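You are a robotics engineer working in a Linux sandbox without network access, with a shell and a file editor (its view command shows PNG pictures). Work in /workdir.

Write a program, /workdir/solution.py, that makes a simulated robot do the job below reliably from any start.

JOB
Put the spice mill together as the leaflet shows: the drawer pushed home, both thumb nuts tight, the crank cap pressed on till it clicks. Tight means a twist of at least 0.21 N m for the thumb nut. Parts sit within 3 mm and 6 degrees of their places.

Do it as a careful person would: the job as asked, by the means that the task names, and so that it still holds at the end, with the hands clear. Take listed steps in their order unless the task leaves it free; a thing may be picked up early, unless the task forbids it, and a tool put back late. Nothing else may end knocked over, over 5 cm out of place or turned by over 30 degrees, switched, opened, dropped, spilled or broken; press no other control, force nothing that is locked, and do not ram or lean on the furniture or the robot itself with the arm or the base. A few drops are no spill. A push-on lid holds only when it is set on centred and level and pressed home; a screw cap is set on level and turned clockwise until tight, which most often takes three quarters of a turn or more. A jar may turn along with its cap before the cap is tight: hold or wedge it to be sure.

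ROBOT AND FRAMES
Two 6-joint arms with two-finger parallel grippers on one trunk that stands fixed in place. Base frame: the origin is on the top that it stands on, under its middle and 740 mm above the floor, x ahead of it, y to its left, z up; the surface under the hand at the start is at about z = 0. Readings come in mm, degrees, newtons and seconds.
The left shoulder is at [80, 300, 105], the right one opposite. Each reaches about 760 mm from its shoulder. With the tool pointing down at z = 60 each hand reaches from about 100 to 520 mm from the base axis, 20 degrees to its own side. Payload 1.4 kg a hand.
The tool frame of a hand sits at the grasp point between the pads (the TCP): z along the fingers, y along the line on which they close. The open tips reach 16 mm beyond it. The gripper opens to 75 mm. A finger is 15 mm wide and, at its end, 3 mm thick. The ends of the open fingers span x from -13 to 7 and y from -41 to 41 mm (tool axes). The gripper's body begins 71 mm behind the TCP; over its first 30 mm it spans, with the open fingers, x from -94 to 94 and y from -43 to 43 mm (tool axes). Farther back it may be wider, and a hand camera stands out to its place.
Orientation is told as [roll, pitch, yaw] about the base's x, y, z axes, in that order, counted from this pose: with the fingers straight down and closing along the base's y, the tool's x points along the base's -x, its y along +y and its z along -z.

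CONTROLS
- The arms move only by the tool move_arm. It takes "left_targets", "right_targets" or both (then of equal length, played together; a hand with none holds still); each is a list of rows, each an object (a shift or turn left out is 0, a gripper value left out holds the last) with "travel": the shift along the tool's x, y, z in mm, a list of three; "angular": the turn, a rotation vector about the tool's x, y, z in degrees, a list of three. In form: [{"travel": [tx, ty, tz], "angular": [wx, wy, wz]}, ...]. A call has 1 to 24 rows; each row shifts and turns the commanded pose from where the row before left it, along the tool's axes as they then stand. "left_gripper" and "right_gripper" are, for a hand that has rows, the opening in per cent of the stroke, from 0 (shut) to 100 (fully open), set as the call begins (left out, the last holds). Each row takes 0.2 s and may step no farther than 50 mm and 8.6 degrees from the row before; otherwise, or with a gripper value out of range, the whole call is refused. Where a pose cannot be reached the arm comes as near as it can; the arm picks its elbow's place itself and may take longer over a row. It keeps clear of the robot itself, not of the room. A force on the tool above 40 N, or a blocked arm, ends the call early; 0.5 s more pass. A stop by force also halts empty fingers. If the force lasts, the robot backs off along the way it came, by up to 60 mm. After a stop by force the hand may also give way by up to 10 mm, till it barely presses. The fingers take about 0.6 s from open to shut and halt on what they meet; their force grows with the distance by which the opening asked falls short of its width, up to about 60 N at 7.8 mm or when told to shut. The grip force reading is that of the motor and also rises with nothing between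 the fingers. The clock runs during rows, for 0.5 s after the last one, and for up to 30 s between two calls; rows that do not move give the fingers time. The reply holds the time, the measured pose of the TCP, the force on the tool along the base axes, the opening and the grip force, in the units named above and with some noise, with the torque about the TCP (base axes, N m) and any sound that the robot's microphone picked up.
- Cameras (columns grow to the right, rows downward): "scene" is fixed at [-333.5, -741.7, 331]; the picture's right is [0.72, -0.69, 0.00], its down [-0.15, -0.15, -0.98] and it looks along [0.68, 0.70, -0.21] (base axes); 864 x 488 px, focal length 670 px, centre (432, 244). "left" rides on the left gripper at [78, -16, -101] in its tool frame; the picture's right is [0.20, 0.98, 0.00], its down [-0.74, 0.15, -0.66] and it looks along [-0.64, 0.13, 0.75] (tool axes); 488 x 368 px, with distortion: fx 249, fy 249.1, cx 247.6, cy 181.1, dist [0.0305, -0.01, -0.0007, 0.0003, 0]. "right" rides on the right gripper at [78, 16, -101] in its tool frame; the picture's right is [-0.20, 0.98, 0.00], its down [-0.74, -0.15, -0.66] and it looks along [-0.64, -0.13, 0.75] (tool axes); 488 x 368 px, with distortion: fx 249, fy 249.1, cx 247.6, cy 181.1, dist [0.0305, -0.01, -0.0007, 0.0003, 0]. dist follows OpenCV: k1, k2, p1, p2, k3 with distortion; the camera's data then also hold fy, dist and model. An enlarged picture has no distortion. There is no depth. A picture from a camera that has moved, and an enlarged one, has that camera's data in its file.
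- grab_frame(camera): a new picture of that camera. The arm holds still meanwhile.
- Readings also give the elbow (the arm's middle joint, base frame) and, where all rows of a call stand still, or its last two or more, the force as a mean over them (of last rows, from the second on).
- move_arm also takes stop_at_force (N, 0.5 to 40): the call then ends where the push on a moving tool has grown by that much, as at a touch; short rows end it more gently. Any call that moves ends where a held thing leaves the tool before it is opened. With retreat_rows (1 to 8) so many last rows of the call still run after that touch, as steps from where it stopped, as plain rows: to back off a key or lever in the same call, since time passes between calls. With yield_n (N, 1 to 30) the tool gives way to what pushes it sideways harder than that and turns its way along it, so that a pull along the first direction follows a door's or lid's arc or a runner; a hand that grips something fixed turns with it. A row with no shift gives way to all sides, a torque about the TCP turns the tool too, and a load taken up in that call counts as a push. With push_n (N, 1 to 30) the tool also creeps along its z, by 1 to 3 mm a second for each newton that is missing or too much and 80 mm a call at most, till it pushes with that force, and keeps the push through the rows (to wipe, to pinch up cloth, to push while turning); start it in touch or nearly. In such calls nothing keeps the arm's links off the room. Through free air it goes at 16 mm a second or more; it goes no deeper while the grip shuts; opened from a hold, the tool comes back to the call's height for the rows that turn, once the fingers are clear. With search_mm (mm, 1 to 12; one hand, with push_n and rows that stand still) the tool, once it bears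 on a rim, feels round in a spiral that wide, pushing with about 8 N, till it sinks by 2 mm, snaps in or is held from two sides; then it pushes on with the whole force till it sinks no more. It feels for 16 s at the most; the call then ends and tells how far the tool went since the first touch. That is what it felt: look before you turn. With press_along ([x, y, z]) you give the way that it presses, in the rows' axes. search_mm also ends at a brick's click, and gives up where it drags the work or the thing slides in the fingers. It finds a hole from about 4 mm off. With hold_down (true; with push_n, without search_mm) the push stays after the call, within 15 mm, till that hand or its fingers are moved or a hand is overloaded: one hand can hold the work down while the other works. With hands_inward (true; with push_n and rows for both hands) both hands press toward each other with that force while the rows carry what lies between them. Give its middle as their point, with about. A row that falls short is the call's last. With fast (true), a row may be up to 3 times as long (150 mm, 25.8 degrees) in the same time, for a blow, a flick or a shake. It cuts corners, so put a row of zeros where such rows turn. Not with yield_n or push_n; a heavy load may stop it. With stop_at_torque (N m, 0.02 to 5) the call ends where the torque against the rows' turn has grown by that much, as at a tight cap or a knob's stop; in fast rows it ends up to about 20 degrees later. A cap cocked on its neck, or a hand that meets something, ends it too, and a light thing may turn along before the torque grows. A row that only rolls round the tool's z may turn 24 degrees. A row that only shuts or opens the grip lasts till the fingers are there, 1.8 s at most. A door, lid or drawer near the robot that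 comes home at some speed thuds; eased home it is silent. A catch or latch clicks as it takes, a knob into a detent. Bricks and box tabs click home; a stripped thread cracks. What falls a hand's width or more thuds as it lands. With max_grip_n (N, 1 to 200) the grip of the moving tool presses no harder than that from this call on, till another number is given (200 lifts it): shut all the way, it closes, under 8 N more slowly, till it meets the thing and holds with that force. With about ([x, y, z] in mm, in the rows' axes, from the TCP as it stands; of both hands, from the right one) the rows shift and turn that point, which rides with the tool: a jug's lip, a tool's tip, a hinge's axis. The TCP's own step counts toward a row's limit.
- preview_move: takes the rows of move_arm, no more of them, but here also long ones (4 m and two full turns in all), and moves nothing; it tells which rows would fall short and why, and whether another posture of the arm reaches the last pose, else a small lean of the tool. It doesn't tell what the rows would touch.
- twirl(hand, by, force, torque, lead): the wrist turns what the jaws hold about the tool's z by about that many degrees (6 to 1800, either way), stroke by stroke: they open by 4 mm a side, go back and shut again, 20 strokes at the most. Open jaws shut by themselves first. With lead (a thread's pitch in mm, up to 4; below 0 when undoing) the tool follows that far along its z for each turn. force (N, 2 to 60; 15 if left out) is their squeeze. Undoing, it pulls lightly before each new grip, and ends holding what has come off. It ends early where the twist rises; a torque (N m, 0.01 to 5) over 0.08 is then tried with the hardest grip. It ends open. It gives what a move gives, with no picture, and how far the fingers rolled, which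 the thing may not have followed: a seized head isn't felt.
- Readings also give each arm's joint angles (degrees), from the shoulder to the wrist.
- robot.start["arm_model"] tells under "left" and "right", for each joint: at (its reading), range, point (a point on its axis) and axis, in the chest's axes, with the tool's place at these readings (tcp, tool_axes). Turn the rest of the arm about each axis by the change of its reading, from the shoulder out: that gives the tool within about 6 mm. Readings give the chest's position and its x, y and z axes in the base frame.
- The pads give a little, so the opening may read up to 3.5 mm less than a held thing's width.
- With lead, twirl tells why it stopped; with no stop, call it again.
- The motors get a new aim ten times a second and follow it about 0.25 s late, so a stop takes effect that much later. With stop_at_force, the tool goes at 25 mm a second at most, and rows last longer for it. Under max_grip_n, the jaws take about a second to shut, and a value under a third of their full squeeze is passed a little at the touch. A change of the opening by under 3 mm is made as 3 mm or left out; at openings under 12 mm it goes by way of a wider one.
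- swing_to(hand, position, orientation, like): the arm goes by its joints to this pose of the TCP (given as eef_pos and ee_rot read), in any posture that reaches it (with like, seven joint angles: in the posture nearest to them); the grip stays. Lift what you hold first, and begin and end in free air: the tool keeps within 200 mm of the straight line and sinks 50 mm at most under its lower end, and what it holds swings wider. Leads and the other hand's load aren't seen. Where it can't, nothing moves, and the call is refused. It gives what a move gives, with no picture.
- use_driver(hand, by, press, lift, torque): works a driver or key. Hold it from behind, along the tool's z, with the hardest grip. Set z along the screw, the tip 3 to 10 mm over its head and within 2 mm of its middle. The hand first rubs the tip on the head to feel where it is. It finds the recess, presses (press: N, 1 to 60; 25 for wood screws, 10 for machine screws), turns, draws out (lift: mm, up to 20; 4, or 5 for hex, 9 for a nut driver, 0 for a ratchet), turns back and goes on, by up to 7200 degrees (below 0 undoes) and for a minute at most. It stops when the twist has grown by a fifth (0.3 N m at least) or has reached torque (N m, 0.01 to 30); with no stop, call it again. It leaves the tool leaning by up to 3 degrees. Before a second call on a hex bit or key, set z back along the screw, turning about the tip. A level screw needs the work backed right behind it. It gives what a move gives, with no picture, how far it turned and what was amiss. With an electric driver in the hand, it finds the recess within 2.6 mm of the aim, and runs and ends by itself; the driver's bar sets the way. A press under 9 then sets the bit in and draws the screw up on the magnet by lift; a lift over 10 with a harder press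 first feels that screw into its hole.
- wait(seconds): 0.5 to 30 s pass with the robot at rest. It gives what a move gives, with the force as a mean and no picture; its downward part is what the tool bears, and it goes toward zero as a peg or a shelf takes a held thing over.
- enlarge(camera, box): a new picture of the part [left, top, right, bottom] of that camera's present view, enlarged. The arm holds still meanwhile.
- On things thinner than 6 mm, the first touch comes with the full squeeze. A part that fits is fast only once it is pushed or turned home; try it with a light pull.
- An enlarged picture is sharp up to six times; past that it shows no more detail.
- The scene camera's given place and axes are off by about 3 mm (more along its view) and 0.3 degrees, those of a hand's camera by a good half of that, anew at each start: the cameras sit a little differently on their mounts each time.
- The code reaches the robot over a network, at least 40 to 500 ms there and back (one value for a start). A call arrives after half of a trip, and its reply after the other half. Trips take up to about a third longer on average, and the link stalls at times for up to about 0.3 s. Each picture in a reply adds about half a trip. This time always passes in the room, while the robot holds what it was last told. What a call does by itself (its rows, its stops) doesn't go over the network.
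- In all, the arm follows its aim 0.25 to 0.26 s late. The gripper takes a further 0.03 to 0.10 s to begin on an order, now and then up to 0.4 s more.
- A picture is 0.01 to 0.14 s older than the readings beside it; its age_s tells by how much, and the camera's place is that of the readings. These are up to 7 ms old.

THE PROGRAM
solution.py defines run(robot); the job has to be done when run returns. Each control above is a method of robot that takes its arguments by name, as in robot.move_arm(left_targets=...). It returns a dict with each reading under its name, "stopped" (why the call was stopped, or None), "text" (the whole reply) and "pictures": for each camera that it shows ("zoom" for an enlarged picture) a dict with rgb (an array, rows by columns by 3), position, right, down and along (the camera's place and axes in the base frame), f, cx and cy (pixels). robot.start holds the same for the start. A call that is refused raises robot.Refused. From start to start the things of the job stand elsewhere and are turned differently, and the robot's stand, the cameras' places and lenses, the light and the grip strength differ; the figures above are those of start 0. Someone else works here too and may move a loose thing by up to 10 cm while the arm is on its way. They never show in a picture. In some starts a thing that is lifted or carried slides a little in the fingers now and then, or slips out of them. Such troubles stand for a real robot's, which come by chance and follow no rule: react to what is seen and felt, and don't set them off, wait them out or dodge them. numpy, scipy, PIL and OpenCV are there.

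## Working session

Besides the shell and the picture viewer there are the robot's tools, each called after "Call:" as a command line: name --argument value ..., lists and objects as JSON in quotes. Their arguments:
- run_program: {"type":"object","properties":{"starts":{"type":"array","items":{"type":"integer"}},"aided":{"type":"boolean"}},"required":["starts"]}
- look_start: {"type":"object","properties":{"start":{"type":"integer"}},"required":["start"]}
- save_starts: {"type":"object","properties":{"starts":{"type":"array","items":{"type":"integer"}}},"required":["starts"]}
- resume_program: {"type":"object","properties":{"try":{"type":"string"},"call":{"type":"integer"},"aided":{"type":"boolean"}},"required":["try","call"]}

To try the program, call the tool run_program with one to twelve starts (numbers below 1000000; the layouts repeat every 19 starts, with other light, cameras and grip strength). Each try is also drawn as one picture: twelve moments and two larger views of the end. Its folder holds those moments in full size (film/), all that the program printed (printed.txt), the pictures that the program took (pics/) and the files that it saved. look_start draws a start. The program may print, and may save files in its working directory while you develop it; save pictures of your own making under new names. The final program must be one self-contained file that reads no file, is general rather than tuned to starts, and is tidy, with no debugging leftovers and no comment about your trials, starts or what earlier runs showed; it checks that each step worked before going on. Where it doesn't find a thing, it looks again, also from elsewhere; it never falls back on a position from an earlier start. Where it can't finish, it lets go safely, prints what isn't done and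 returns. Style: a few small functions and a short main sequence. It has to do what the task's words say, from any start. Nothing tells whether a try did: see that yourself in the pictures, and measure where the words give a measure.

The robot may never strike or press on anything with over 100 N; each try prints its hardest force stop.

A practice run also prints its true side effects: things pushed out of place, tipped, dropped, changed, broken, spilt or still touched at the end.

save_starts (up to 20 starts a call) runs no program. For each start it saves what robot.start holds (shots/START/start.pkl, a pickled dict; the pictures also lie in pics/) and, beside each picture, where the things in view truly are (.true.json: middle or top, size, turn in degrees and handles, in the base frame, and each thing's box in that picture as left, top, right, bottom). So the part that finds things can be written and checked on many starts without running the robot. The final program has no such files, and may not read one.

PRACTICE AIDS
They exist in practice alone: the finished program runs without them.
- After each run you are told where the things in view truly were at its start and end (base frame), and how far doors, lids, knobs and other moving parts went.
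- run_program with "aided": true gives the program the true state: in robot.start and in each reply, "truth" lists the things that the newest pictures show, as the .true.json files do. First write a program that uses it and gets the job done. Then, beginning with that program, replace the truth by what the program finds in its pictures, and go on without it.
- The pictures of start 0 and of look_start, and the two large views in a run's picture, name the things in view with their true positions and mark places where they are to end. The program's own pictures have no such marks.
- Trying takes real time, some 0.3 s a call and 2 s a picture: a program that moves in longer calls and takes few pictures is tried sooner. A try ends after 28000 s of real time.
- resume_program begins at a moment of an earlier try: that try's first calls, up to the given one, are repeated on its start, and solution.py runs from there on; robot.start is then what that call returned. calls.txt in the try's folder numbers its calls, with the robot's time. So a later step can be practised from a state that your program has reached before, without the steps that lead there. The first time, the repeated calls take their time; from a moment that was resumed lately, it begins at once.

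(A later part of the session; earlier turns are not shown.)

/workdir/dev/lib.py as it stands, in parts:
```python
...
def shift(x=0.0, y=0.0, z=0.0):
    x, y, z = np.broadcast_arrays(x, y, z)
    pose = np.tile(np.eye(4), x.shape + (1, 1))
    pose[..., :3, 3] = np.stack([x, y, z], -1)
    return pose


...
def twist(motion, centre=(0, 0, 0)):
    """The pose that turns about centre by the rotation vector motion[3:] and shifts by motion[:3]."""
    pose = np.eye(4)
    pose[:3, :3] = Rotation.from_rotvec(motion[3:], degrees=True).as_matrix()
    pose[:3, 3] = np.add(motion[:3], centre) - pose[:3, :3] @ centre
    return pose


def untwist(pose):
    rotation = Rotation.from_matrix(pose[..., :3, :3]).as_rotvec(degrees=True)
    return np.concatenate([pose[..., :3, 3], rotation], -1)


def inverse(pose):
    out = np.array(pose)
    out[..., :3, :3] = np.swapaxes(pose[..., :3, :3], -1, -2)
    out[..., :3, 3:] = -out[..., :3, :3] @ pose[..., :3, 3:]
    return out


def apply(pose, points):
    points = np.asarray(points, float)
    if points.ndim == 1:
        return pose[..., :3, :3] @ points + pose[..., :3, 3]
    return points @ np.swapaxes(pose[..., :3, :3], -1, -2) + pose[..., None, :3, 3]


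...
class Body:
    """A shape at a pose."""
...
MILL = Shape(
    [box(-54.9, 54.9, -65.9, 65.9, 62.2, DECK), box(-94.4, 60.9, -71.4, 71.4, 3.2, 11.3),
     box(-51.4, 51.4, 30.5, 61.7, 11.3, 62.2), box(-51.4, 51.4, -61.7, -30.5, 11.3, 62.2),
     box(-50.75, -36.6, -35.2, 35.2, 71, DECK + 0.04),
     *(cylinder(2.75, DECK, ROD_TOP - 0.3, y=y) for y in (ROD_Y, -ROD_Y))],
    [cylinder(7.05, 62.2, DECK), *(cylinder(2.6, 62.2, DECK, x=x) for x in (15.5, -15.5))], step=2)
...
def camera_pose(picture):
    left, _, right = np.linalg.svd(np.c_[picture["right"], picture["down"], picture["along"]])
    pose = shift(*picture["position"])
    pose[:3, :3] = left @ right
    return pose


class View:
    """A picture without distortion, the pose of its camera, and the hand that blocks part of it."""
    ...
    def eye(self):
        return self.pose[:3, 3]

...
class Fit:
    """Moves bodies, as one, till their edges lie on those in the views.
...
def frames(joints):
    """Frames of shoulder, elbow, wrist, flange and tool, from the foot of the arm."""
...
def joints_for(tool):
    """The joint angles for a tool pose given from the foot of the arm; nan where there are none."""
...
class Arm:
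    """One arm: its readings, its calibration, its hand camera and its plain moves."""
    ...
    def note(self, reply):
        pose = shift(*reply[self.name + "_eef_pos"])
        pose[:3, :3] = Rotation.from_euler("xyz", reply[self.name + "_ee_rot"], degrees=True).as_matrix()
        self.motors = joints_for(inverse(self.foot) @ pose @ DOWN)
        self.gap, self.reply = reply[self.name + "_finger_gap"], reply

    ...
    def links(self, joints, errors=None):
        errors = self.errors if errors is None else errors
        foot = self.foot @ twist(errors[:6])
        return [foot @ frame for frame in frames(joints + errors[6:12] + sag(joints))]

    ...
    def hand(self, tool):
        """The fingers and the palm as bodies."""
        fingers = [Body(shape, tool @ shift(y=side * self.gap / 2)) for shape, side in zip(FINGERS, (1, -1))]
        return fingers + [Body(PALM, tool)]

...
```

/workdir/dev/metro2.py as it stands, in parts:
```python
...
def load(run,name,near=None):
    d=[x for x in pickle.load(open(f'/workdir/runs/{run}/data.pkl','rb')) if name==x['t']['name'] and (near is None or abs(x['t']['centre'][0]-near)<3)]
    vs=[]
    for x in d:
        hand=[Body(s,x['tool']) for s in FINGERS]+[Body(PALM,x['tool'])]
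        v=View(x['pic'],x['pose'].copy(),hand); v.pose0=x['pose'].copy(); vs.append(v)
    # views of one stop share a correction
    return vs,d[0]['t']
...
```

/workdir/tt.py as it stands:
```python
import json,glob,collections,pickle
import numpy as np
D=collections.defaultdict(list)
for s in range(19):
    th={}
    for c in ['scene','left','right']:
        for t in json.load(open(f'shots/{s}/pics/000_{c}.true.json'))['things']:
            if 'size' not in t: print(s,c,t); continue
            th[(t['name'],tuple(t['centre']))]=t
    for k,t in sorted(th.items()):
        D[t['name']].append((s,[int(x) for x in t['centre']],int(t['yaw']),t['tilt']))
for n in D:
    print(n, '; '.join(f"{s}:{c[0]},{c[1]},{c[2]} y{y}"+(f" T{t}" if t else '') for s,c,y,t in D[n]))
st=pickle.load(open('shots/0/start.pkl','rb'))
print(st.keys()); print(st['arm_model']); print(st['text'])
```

```bash
cd /workdir; cat > /tmp/m.py <<'E'
import sys; sys.path.insert(0,'/workdir/dev')
from metro2 import *
np.set_printoptions(linewidth=220,precision=2,suppress=True)
for row,run in enumerate(('015_start4','015_start5')):
    log,n,err,gm,M=pickle.load(open(f'/workdir/runs/{run}/data.pkl','rb'))
    class R: start=pickle.load(open(f'/workdir/shots/{run[-1]}/start.pkl','rb'))
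    arm=Arm(R,n); arm.errors=err; arm.given_mount=gm; arm.mount=gm@twist(err[12:]); arm.gap=60
    out=[]
    for x in log:
        qc=joints_for(inverse(arm.foot)@camera_pose(x['pic'])@inverse(gm)); arm.note(x['r']); qr=arm.motors
        T=arm.links(qc)[-1]; v=View(x['pic'],T@arm.mount,arm.hand(T)); b=Body(MILL,M)
        f=Fit([v],[b],b.middle,[4]*3+[1]*3,(5,3,2,1.5,1,1)); C=inverse(f.motion)@v.pose
        out.append((qc,qr,C,f.information))
    print(run,n,log[0]['aim'])
    for j in range(6):
        idx=[i for i,x in enumerate(log) if x['j']==j]
        if not idx: continue
        q0=log[0]['aim']; C0=out[idx[0]][2]; T0=arm.links(out[idx[0]][0])[-1]@arm.mount; tr=[]
        for i in idx:
            qc,_,C,H=out[i]; mid=apply(M,MILL.middle); Lc=np.linalg.cholesky(H).T
            def res(d):
                Cp=arm.links(qc+np.eye(6)[j]*d)[-1]@arm.mount@inverse(T0)@C0
                return Lc@untwist(shift(*-mid)@C@inverse(Cp)@shift(*mid))
            tr.append(qc[j]-q0[j]+least_squares(res,[0.]).x[0])
        print('J',j+1)
        print(' aim ',np.array([log[i]['a'] for i in idx]))
        print(' read',np.array([out[i][0][j]-q0[j] for i in idx]))
        print(' true',np.array(tr))
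        F=np.array([log[i]['r'][n+'_force'] for i in idx]); Tq=np.array([log[i]['r'][n+'_ft_torque'] for i in idx])
        taus=[]
        for k,i in enumerate(idx):
            q=out[i][0]; T=frames(q)[-1]; T2=frames(q+np.eye(6)[j]*0.01)[-1]
            v=(T2[:3,3]-T[:3,3])/np.radians(0.01)/1000; w=Rotation.from_matrix(T2[:3,:3]@T[:3,:3].T).as_rotvec()/np.radians(0.01)
            taus.append(F[k]@v+Tq[k]@w)
        print(' tau ',np.array(taus))
E
python3 /tmp/m.py
```

```text
015_start4 left [-44.86   2.29  91.6   37.37   7.64   4.81]
J 1
 aim  [ 0.    0.25  0.5   0.75  1.    1.25  1.5   1.25  1.    0.75  0.5   0.25  0.   -0.25 -0.5  -0.75 -1.   -1.25 -1.5  -1.25 -1.   -0.75 -0.5  -0.25  0.  ]
 read [ 0.25  0.36  0.56  0.67  0.83  0.99  1.35  1.24  1.16  1.03  0.94  0.61  0.37  0.17 -0.19 -0.65 -0.87 -0.92 -1.33 -1.18 -1.1  -0.98 -0.72 -0.47 -0.22]
 true [ 0.25  0.42  0.68  0.76  0.88  1.05  1.42  1.4   1.42  0.98  0.91  0.64  0.35  0.24 -0.1  -0.61 -0.86 -0.93 -1.17 -0.92 -0.93 -0.92 -0.64 -0.4  -0.16]
 tau  [ 0.5   0.19  0.04 -0.22  0.07  0.16 -0.38  0.4   0.2  -0.2  -0.16 -0.09 -0.11  0.14  0.29  0.26  0.1   0.34 -0.01 -0.05  0.13  0.1   0.01 -0.26  0.21]
J 2
 aim  [ 0.    0.25  0.5   0.75  1.    1.25  1.5   1.25  1.    0.75  0.5   0.25  0.   -0.25 -0.5  -0.75 -1.   -1.25 -1.5  -1.25 -1.   -0.75 -0.5  -0.25  0.  ]
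 read [-0.09 -0.1  -0.04  0.14  0.35  0.62  0.79  0.87  0.87  0.85  0.81  0.83  0.71  0.71  0.19 -0.01 -0.33 -0.41 -0.73 -0.73 -0.73 -0.71 -0.69 -0.67 -0.68]
 true [-0.09 -0.11 -0.08  0.1   0.33  0.59  0.8   0.86  0.87  0.87  0.86  0.89  0.75  0.76  0.25  0.07 -0.27 -0.36 -0.66 -0.66 -0.68 -0.68 -0.65 -0.67 -0.67]
 tau  [ 0.05 -0.58  0.33 -0.06 -0.22 -0.23 -0.26  0.54  0.15  0.38 -0.2   0.28 -0.42  0.24 -0.6   0.22 -0.19  0.09 -0.03  0.25 -0.15 -0.1  -0.14  0.41 -0.29]
J 3
 aim  [ 0.    0.25  0.5   0.75  1.    1.25  1.5   1.25  1.    0.75  0.5   0.25  0.   -0.25 -0.5  -0.75 -1.   -1.25 -1.5  -1.25 -1.   -0.75 -0.5  -0.25  0.  ]
 read [ 0.07  0.06  0.54  0.49  0.6   0.84  1.18  1.16  1.16  1.12  0.63  0.31  0.16  0.14 -0.15 -0.43 -0.67 -0.69 -1.33 -1.33 -1.36 -1.09 -0.69 -0.47 -0.23]
 true [ 0.07  0.07  0.54  0.5   0.63  0.82  1.18  1.15  1.17  1.13  0.66  0.37  0.22  0.18 -0.12 -0.39 -0.67 -0.66 -1.28 -1.29 -1.34 -1.07 -0.7  -0.48 -0.22]
 tau  [-0.15 -0.42 -0.78  0.48 -0.44  0.53 -0.4   0.22 -0.34  0.35 -0.44 -0.17 -0.46  1.29  0.37  0.54  0.3   0.31 -0.9  -0.79  0.13 -0.11 -0.69 -0.68 -0.28]
J 4
 aim  [ 0.    0.25  0.5   0.75  1.    1.25  1.5   1.25  1.    0.75  0.5   0.25  0.   -0.25 -0.5  -0.75 -1.   -1.25 -1.5  -1.25 -1.   -0.75 -0.5  -0.25  0.  ]
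 read [-0.01 -0.01  0.3   0.3   0.44  0.47  1.2   1.21  1.21  1.21  1.2   0.89  0.73  0.64  0.64 -0.11 -0.12 -0.38 -0.55 -0.57 -0.64 -0.63 -0.57 -0.55 -0.07]
 true [-0.01 -0.01  0.27  0.33  0.45  0.5   1.27  1.29  1.29  1.33  1.28  0.97  0.8   0.73  0.75  0.01 -0.   -0.35 -0.56 -0.57 -0.62 -0.6  -0.56 -0.52  0.2 ]
 tau  [-0.15 -0.12  0.2   0.07 -0.22 -0.16 -0.24 -0.04 -0.    0.08  0.19 -0.03 -0.28 -0.14  0.1  -0.28 -0.01  0.05  0.55  0.27 -0.09 -0.33 -0.4  -0.07  0.08]
J 5
 aim  [ 0.    0.25  0.5   0.75  1.    1.25  1.5   1.25  1.    0.75  0.5   0.25  0.   -0.25 -0.5  -0.75 -1.   -1.25 -1.5  -1.25 -1.   -0.75 -0.5  -0.25  0.  ]
 read [-0.17  0.34  0.22  0.79  0.78  0.76  1.18  1.25  1.19  1.2   0.78  0.77  0.44  0.07  0.12 -0.19 -0.49 -0.93 -0.89 -0.9  -0.83 -0.85 -0.87 -0.42 -0.45]
 true [-0.17 -0.01  0.33  0.75  0.68  0.82  1.39  1.19  1.16  0.97  0.45  0.49  0.56  0.22 -0.25 -0.5  -0.61 -0.73 -0.98 -1.02 -0.61 -0.68 -0.87 -0.67 -0.33]
 tau  [-0.02  0.06  0.01  0.02  0.13  0.01 -0.03  0.05 -0.02  0.24  0.02 -0.13  0.06  0.02  0.09  0.04 -0.12  0.16 -0.08  0.12 -0.06  0.02  0.01 -0.02  0.09]
J 6
 aim  [ 0.    0.25  0.5   0.75  1.    1.25  1.5   1.25  1.    0.75  0.5   0.25  0.   -0.25 -0.5  -0.75 -1.   -1.25 -1.5  -1.25 -1.   -0.75 -0.5  -0.25  0.  ]
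 read [-0.25 -0.13 -0.13  0.3   0.57  0.56  0.85  0.85  0.81  0.82  0.77  0.37  0.37  0.02 -0.32 -0.71 -0.7  -0.99 -1.38 -1.33 -1.34 -1.34 -0.97 -0.88 -0.54]
 true [-0.25 -0.28 -0.27  1.08  1.24  1.46  0.73  0.76  0.71  0.65  0.75  0.11  0.59 -0.4   0.37 -0.81 -0.84 -1.36 -1.55 -1.52 -1.61 -1.61 -1.18 -0.08 -1.05]
 tau  [-0.02 -0.02 -0.01 -0.07 -0.01  0.   -0.   -0.05  0.03  0.01  0.04  0.05 -0.    0.04  0.05  0.06  0.   -0.04  0.06 -0.   -0.03  0.   -0.02 -0.    0.  ]
015_start5 right [ 56.68  24.84  62.43  45.14 -17.49 -14.66]
J 1
 aim  [ 0.    0.25  0.5   0.75  1.    1.25  1.5   1.25  1.    0.75  0.5   0.25  0.   -0.25 -0.5  -0.75 -1.   -1.25 -1.5  -1.25 -1.   -0.75 -0.5  -0.25  0.  ]
 read [ 0.14  0.23  0.35  0.66  0.83  1.14  1.35  1.2   1.05  0.91  0.6   0.46  0.03 -0.07 -0.34 -0.67 -0.88 -1.21 -1.26 -1.24 -1.12 -1.03 -0.87 -0.57 -0.36]
 true [ 0.14  0.34  0.37  0.63  0.79  1.14  1.42  1.29  1.24  1.09  0.81  0.68  0.26  0.15 -0.09 -0.43 -0.66 -0.97 -1.03 -1.04 -1.01 -1.03 -0.74 -0.51 -0.15]
 tau  [-0.31 -0.54 -0.15  0.49  0.05 -0.42 -0.16 -0.05 -0.25  0.27 -0.14 -0.15  0.15 -0.41  0.43 -0.16  0.13  0.22 -0.    0.64 -0.25  0.24 -0.26 -0.01 -0.43]
J 2
 aim  [ 0.    0.25  0.5   0.75  1.    1.25  1.5   1.25  1.    0.75  0.5   0.25  0.   -0.25 -0.5  -0.75 -1.   -1.25 -1.5  -1.25 -1.   -0.75 -0.5  -0.25  0.  ]
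 read [ 0.02 -0.01  0.16  0.26  0.63  1.    1.01  1.    0.98  1.    0.96  0.98  0.91  0.88  0.59  0.3   0.09 -0.1  -0.72 -0.84 -0.82 -0.82 -0.8  -0.73 -0.74]
 true [ 0.02 -0.11  0.02  0.18  0.53  0.92  0.93  0.92  0.91  0.95  0.93  0.94  0.87  0.86  0.57  0.27  0.08 -0.12 -0.76 -0.86 -0.85 -0.87 -0.88 -0.78 -0.86]
 tau  [-0.24 -0.26  0.63 -0.01  0.51  0.2  -0.37  0.06 -0.01  0.14  0.3   0.48  0.49 -0.19 -0.58 -0.29  0.16  0.19 -0.8  -0.35 -0.65 -0.01  0.13  0.94  0.13]
J 3
 aim  [ 0.    0.25  0.5   0.75  1.    1.25  1.5   1.25  1.    0.75  0.5   0.25  0.   -0.25 -0.5  -0.75 -1.   -1.25 -1.5  -1.25 -1.   -0.75 -0.5  -0.25  0.  ]
 read [ 0.68  0.35  0.4   0.44  1.31  1.47  1.52  1.5   1.45  1.15  1.12  0.9   0.31  0.31  0.27  0.02 -0.61 -0.86 -1.14 -1.11 -0.44 -0.4  -0.36 -0.28  0.05]
 true [ 0.68  0.37  0.42  0.45  1.31  1.48  1.51  1.5   1.48  1.18  1.13  0.9   0.31  0.33  0.3   0.08 -0.42 -0.91 -1.16 -1.11 -0.45 -0.45 -0.39 -0.27  0.09]
 tau  [ 0.45  0.69  0.09 -0.76  0.51 -0.55 -0.64  0.2  -0.41 -0.14  0.73  0.09  1.23  0.43  0.55  0.9  -0.17  0.57  0.05 -0.54  0.57  0.47  0.48 -0.39 -0.34]
J 4
 aim  [ 0.    0.25  0.5   0.75  1.    1.25  1.5   1.25  1.    0.75  0.5   0.25  0.   -0.25 -0.5  -0.75 -1.   -1.25 -1.5  -1.25 -1.   -0.75 -0.5  -0.25  0.  ]
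 read [-0.42 -0.42  0.09  0.08  0.07  0.75  0.73  0.78  0.76  0.76  0.7   0.69  0.5  -0.35 -0.37 -0.48 -0.44 -0.64 -1.74 -1.76 -1.31 -1.31 -0.98 -1.06 -0.23]
 true [-0.42 -0.46 -0.04 -0.02 -0.03  0.65  0.67  0.75  0.72  0.66  0.71  0.7   0.4  -0.41 -0.41 -0.47 -0.42 -0.65 -1.87 -1.84 -1.29 -1.31 -0.97 -1.11 -0.31]
 tau  [-0.27 -0.13  0.01 -0.04 -0.26  0.66 -0.42  0.05  0.01 -0.    0.1   0.24  0.65  0.04  0.57  0.39  0.22  0.35  0.68 -0.35 -0.1  -0.92 -0.21 -0.65  0.41]
J 5
 aim  [ 0.    0.25  0.5   0.75  1.    1.25  1.5   1.25  1.    0.75  0.5   0.25  0.   -0.25 -0.5  -0.75 -1.   -1.25 -1.5  -1.25 -1.   -0.75 -0.5  -0.25  0.  ]
 read [ 0.06  0.05  0.54  0.53  0.53  0.89  1.24  1.19  1.2   1.2   0.61  0.6   0.13  0.11  0.01 -0.32 -0.6  -0.83 -1.1  -1.09 -1.06 -1.06 -0.76 -0.37 -0.42]
 true [ 0.06 -0.05  0.6   0.42  0.3   0.72  1.26  1.27  1.39  1.39  0.51  0.71  0.14  0.24  0.02 -0.46 -0.69 -0.86 -1.12 -1.12 -1.07 -1.18 -0.87 -0.34 -0.62]
 tau  [-0.    0.04  0.04  0.01 -0.14  0.12 -0.05 -0.19 -0.21  0.08  0.06  0.09  0.12  0.03  0.05 -0.03  0.    0.11 -0.06 -0.03  0.01  0.09 -0.1   0.07  0.11]
J 6
 aim  [ 0.    0.25  0.5   0.75  1.    1.25  1.5   1.25  1.    0.75  0.5   0.25  0.   -0.25 -0.5  -0.75 -1.   -1.25 -1.5  -1.25 -1.   -0.75 -0.5  -0.25  0.  ]
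 read [ 0.    0.1   0.1   0.43  0.75  0.77  1.11  1.11  1.07  0.98  0.98  0.57  0.54  0.15 -0.23 -0.24 -0.69 -0.69 -1.06 -1.06 -1.02 -1.03 -0.59 -0.59 -0.16]
 true [ 0.    0.07  0.07 -0.26  0.36  0.26  0.83  0.81  0.94  0.68  0.65  0.2   0.33 -0.1  -0.6  -0.61 -0.83 -0.83 -1.38 -1.41 -1.44 -1.29 -1.24 -1.23 -1.04]
 tau  [-0.04  0.   -0.03 -0.02 -0.01  0.05  0.04  0.    0.04  0.04  0.03  0.05  0.06  0.04  0.    0.05  0.03  0.03 -0.01 -0.   -0.04 -0.03  0.04  0.   -0.05]
```

```bash
cd /workdir; python3 tt.py | head -16 | cut -c1-900; cat dev/t3.py; cat dev/view.py
```

```text
10 scene {'name': 'checked tea towel', 'centre': [662.0, 207.0, 19.0], 'corners': [[582.0, 331.0, 8.0], [662.0, 78.0, 2.0], [715.0, 81.0, 3.0], [678.0, 349.0, 13.0]], 'top_z': 59.0, 'own_corners': [[662.0, 78.0, 2.0], [709.0, 163.0, 1.0], [575.0, 317.0, 10.0], [642.0, 244.0, 37.0]], 'lies_open': 0.21, 'box': [402, 161, 455, 189]}
10 left {'name': 'checked tea towel', 'centre': [662.0, 207.0, 19.0], 'corners': [[582.0, 331.0, 8.0], [662.0, 78.0, 2.0], [715.0, 81.0, 3.0], [678.0, 349.0, 13.0]], 'top_z': 59.0, 'own_corners': [[662.0, 78.0, 2.0], [709.0, 163.0, 1.0], [575.0, 317.0, 10.0], [642.0, 244.0, 37.0]], 'lies_open': 0.21, 'box': [31, 233, 252, 294]}
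10 right {'name': 'checked tea towel', 'centre': [662.0, 207.0, 19.0], 'corners': [[582.0, 331.0, 8.0], [662.0, 78.0, 2.0], [715.0, 81.0, 3.0], [678.0, 349.0, 13.0]], 'top_z': 59.0, 'own_corners': [[662.0, 78.0, 2.0], [709.0, 163.0, 1.0], [575.0, 317.0, 10.0], [642.0, 244.0, 37.0]], 'lies_open': 0.21}
13 scene {'name': 'checked tea towel', 'centre': [662.0, 307.0, 19.0], 'corners': [[582.0, 431.0, 8.0], [662.0, 178.0, 2.0], [715.0, 181.0, 3.0], [678.0, 449.0, 13.0]], 'top_z': 59.0, 'own_corners': [[662.0, 178.0, 2.0], [709.0, 263.0, 1.0], [575.0, 417.0, 10.0], [642.0, 344.0, 37.0]], 'lies_open': 0.21, 'box': [146, 279, 246, 331]}
13 left {'name': 'checked tea towel', 'centre': [662.0, 307.0, 19.0], 'corners': [[582.0, 431.0, 8.0], [662.0, 178.0, 2.0], [715.0, 181.0, 3.0], [678.0, 449.0, 13.0]], 'top_z': 59.0, 'own_corners': [[662.0, 178.0, 2.0], [709.0, 263.0, 1.0], [575.0, 417.0, 10.0], [642.0, 344.0, 37.0]], 'lies_open': 0.21, 'box': [153, 219, 304, 290]}
13 right {'name': 'checked tea towel', 'centre': [662.0, 307.0, 19.0], 'corners': [[582.0, 431.0, 8.0], [662.0, 178.0, 2.0], [715.0, 181.0, 3.0], [678.0, 449.0, 13.0]], 'top_z': 59.0, 'own_corners': [[662.0, 178.0, 2.0], [709.0, 263.0, 1.0], [575.0, 417.0, 10.0], [642.0, 344.0, 37.0]], 'lies_open': 0.21}
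black pillar 0:402,-370,48 y-89; 0:402,-310,48 y-89; 1:423,-270,48 y-90; 1:423,-210,48 y-90; 2:470,-186,48 y-89; 2:471,-246,48 y-89; 3:465,-434,48 y-90; 3:465,-374,48 y-90; 4:473,-370,48 y-90; 4:473,-310,48 y-90; 5:473,-270,48 y-90; 5:473,-210,48 y-90; 6:466,-303,48 y-88; 6:468,-363,48 y-88; 7:481,-369,48 y-90; 7:481,-309,48 y-90; 8:473,-570,48 y-90; 8:473,-510,48 y-90; 9:473,-570,48 y-90; 9:473,-510,48 y-90; 10:472,-587,48 y-91; 10:473,-527,48 y-91; 11:473,-320,48 y-90; 11:473,-260,48 y-90; 12:478,-240,48 y-87; 12:481,-300,48 y-87; 13:480,-494,48 y-91; 13:481,-434,48 y-91; 14:466,-424,48 y-92; 14:468,-364,48 y-92; 15:473,-270,48 y-90; 15:473,-210,48 y-90; 16:475,-216,48 y-86; 16:480,-276,48 y-86; 17:473,-370,48 y-90; 17:473,-310,48 y-90; 18:473,-270,48 y-90; 18:473,-210,48 y-90
brass bush 0:233,240,22 y-90; 1:227,275,11 y174 T90; 3:244,164,21 y32; 4:209,224,9 y-64; 5:229,304,21 y-174; 6:239,227,21 y-87; 7:206,259,9 y141; 8:210,-37,9 y72 T180; 9:250,-14,21 y149; 10:291,11,21 y8; 11:197,317,9 y-126; 12:218,328,9 y-143; 13:185,105,9 y81; 15:246,278,11 y-178 T90; 17:205,239,9 y84; 18:199,323,9 y73
bridge bar 0:201,-263,24 y-89; 1:223,-160,24 y-90; 2:269,-139,24 y-89; 3:265,-325,24 y-90; 4:273,-260,24 y-90; 6:264,-261,24 y-88; 7:281,-259,24 y-90; 8:273,-460,24 y-90; 9:273,-460,24 y-90; 10:274,-473,24 y-91; 11:273,-210,24 y-90; 12:275,-199,24 y-87; 13:281,-381,24 y-91; 14:270,-306,24 y-92; 15:273,-160,24 y-90; 16:273,-179,24 y-86; 17:273,-260,24 y-90; 18:273,-160,24 y-90
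burr shaft 0:426,266,78 y-151; 1:409,386,78 y-149; 2:374,403,78 y-46; 3:504,207,78 y145; 4:499,265,78 y-157; 5:434,283,66 y95; 6:504,197,78 y128; 7:477,199,78 y-149; 8:507,0,78 y-19; 9:473,-1,78 y-140; 10:491,78,78 y-19; 11:507,201,16 y-156 T102; 12:402,254,78 y39; 13:434,98,78 y-137; 14:426,198,78 y-76; 15:507,353,78 y-162; 16:493,310,78 y137; 17:359,125,42 y-177 T56; 18:386,291,66 y-157
copper hopper 0:312,236,36 y-38; 1:323,350,36 y-90; 2:403,278,33 y9 T27; 3:358,142,36 y109; 4:493,197,36 y156; 5:373,350,36 y-90; 6:375,175,32 y115 T23; 7:405,211,36 y-174; 8:377,167,36 y94; 9:389,3,36 y82; 10:423,26,36 y115; 11:373,300,36 y-90; 12:418,361,36 y126; 14:347,142,32 y-116 T24; 15:418,272,32 y-20 T22; 16:362,300,36 y-75; 17:484,196,36 y153; 18:464,532,36 y45
cream burr board 0:323,310,14 y-90; 1:323,410,14 y-90; 2:373,410,14 y-90; 3:368,251,14 y-87; 4:372,311,14 y-92; 5:373,410,14 y-90; 6:373,310,14 y-90; 7:370,316,14 y-93; 8:373,110,14 y-90; 9:377,105,14 y-89; 10:373,110,14 y-90; 11:373,360,14 y-90; 12:379,361,14 y-92; 13:373,210,14 y-90; 14:377,276,14 y-90; 15:381,409,14 y-92; 16:373,410,14 y-90; 17:378,307,14 y-92; 18:383,416,14 y-91
cream parts board 0:301,-291,13 y-89; 1:323,-190,13 y-90; 2:370,-167,13 y-89; 3:365,-355,13 y-90; 4:373,-290,13 y-90; 5:373,-190,13 y-90; 6:365,-287,13 y-88; 7:381,-289,13 y-90; 8:373,-490,13 y-90; 9:373,-490,13 y-90; 10:374,-505,13 y-91; 11:373,-240,13 y-90; 12:377,-224,13 y-87; 13:381,-412,13 y-91; 14:369,-340,13 y-92; 15:373,-190,13 y-90; 16:374,-202,13 y-86; 17:373,-290,13 y-90; 18:373,-190,13 y-90
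mill crank 0:336,-251,41 y-89; 1:358,-150,41 y-90; 2:404,-127,41 y-89; 3:400,-314,41 y-90; 4:408,-250,41 y-90; 5:408,-150,41 y-90; 6:398,-246,41 y-88; 7:416,-249,41 y-90; 8:408,-450,41 y-90; 9:408,-450,41 y-90; 10:409,-466,41 y-91; 11:408,-200,41 y-90; 12:410,-183,41 y-87; 13:417,-373,41 y-91; 14:405,-302,41 y-92; 15:408,-150,41 y-90; 16:407,-160,41 y-86; 17:408,-250,41 y-90; 18:408,-150,41 y-90
red crank cap 0:377,-223,21 y-68; 1:312,-100,21 y148; 2:386,-203,21 y-121; 3:308,-456,21 y112; 4:341,-172,21 y-168; 5:368,-106,21 y84; 6:355,-306,21 y75; 7:393,-111,10 y162 T87; 8:508,-562,21 y-64; 9:506,-545,21 y-72; 10:451,-468,21 y13; 11:508,-174,21 y162; 12:467,-135,21 y-163; 13:362,-276,10 y-178 T87; 14:490,-257,21 y100; 15:443,-213,21 y-91; 16:515,-282,21 y-126; 17:371,-248,21 y175; 18:335,-182,21 y34
red grind ring 0:179,-377,17 y-174; 1:117,-178,5 y123; 2:220,-182,14 y155 T39; 3:216,-303,15 y-52 T43; 4:196,-417,5 y-156; 5:175,-165,5 y48; 6:172,-241,5 y170; 7:232,-301,14 y-24 T42; 8:166,-594,5 y-82; 9:207,-639,5 y-2; 10:182,-580,5 y169; 11:175,-237,5 y143; 12:231,-296,14 y-133 T40; 13:166,-467,5 y37; 14:168,-406,5 y165; 15:194,-119,5 y145; 16:180,-142,5 y117; 17:168,-425,5 y132; 18:170,-112,5 y-175
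def run(robot):
    import sys,time,types,pickle; sys.path.insert(0,'/workdir/dev')
    Cell.in_sight=lambda *a:True
    cell=Cell(robot); prepare(cell); A,B=cell.arms; data=[]
    for roll,tilt,gap in ((0,60,30),(-85,70,30),(85,70,60)):
        T=shift(300,-120,330)@turn(Z,25)@turn(Y,-tilt)@DOWN@turn(Z,roll)
        cell.park(A); cell.travel(B,B.solve(T)); B.grip(gap); T=B.tool; c=apply(T,(-25,0,-60))
        for d in ((0,1,0),(0,-1,0),(1,0,0),(-1,0,0),(0,0,1)):
            w=T[:3,:3]@np.array(d,float)
            j,cams=cell.viewpoints(A,c,(230,330),20000); a=angle_between(cams[:,:3,3]-c,w)
            if a.min()>28: continue
            try: cell.look_from(A,c,(230,330),lambda way:-angle_between(way,w)/5)
            except Trouble as e: print(e); continue
            v=A.picture(c,95)
            data.append(dict(pic=dict(rgb=v.rgb,f=v.focal[0],fy=v.focal[1],cx=v.centre[0]+.5,cy=v.centre[1]+.5),pose=inverse(T)@v.pose,gap=B.gap))
    pickle.dump(data,open('data.pkl','wb')); print(len(data))
import numpy as np, cv2
def sheet(ims,cols,fn='/tmp/a.png',scale=1.,gain=True):
    h=max(i.shape[0] for i in ims); w=max(i.shape[1] for i in ims)
    W=np.zeros((h*((len(ims)+cols-1)//cols),w*cols,3),np.uint8)
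    for k,i in enumerate(ims):
        W[(k//cols)*h:(k//cols)*h+i.shape[0],(k%cols)*w:(k%cols)*w+i.shape[1]]=i
        cv2.putText(W,str(k),((k%cols)*w+3,(k//cols)*h+14),0,.5,(255,255,0),1)
    if scale!=1: W=cv2.resize(W,None,fx=scale,fy=scale,interpolation=cv2.INTER_AREA if scale<1 else cv2.INTER_CUBIC)
    cv2.imwrite(fn,W[...,::-1])
def bright(i,t=200):
    return np.clip(i*(t/max(30,np.percentile(i.max(2),97))),0,255).astype(np.uint8)Exception ignored on flushing sys.stdout:
BrokenPipeError: [Errno 32] Broken pipe
```

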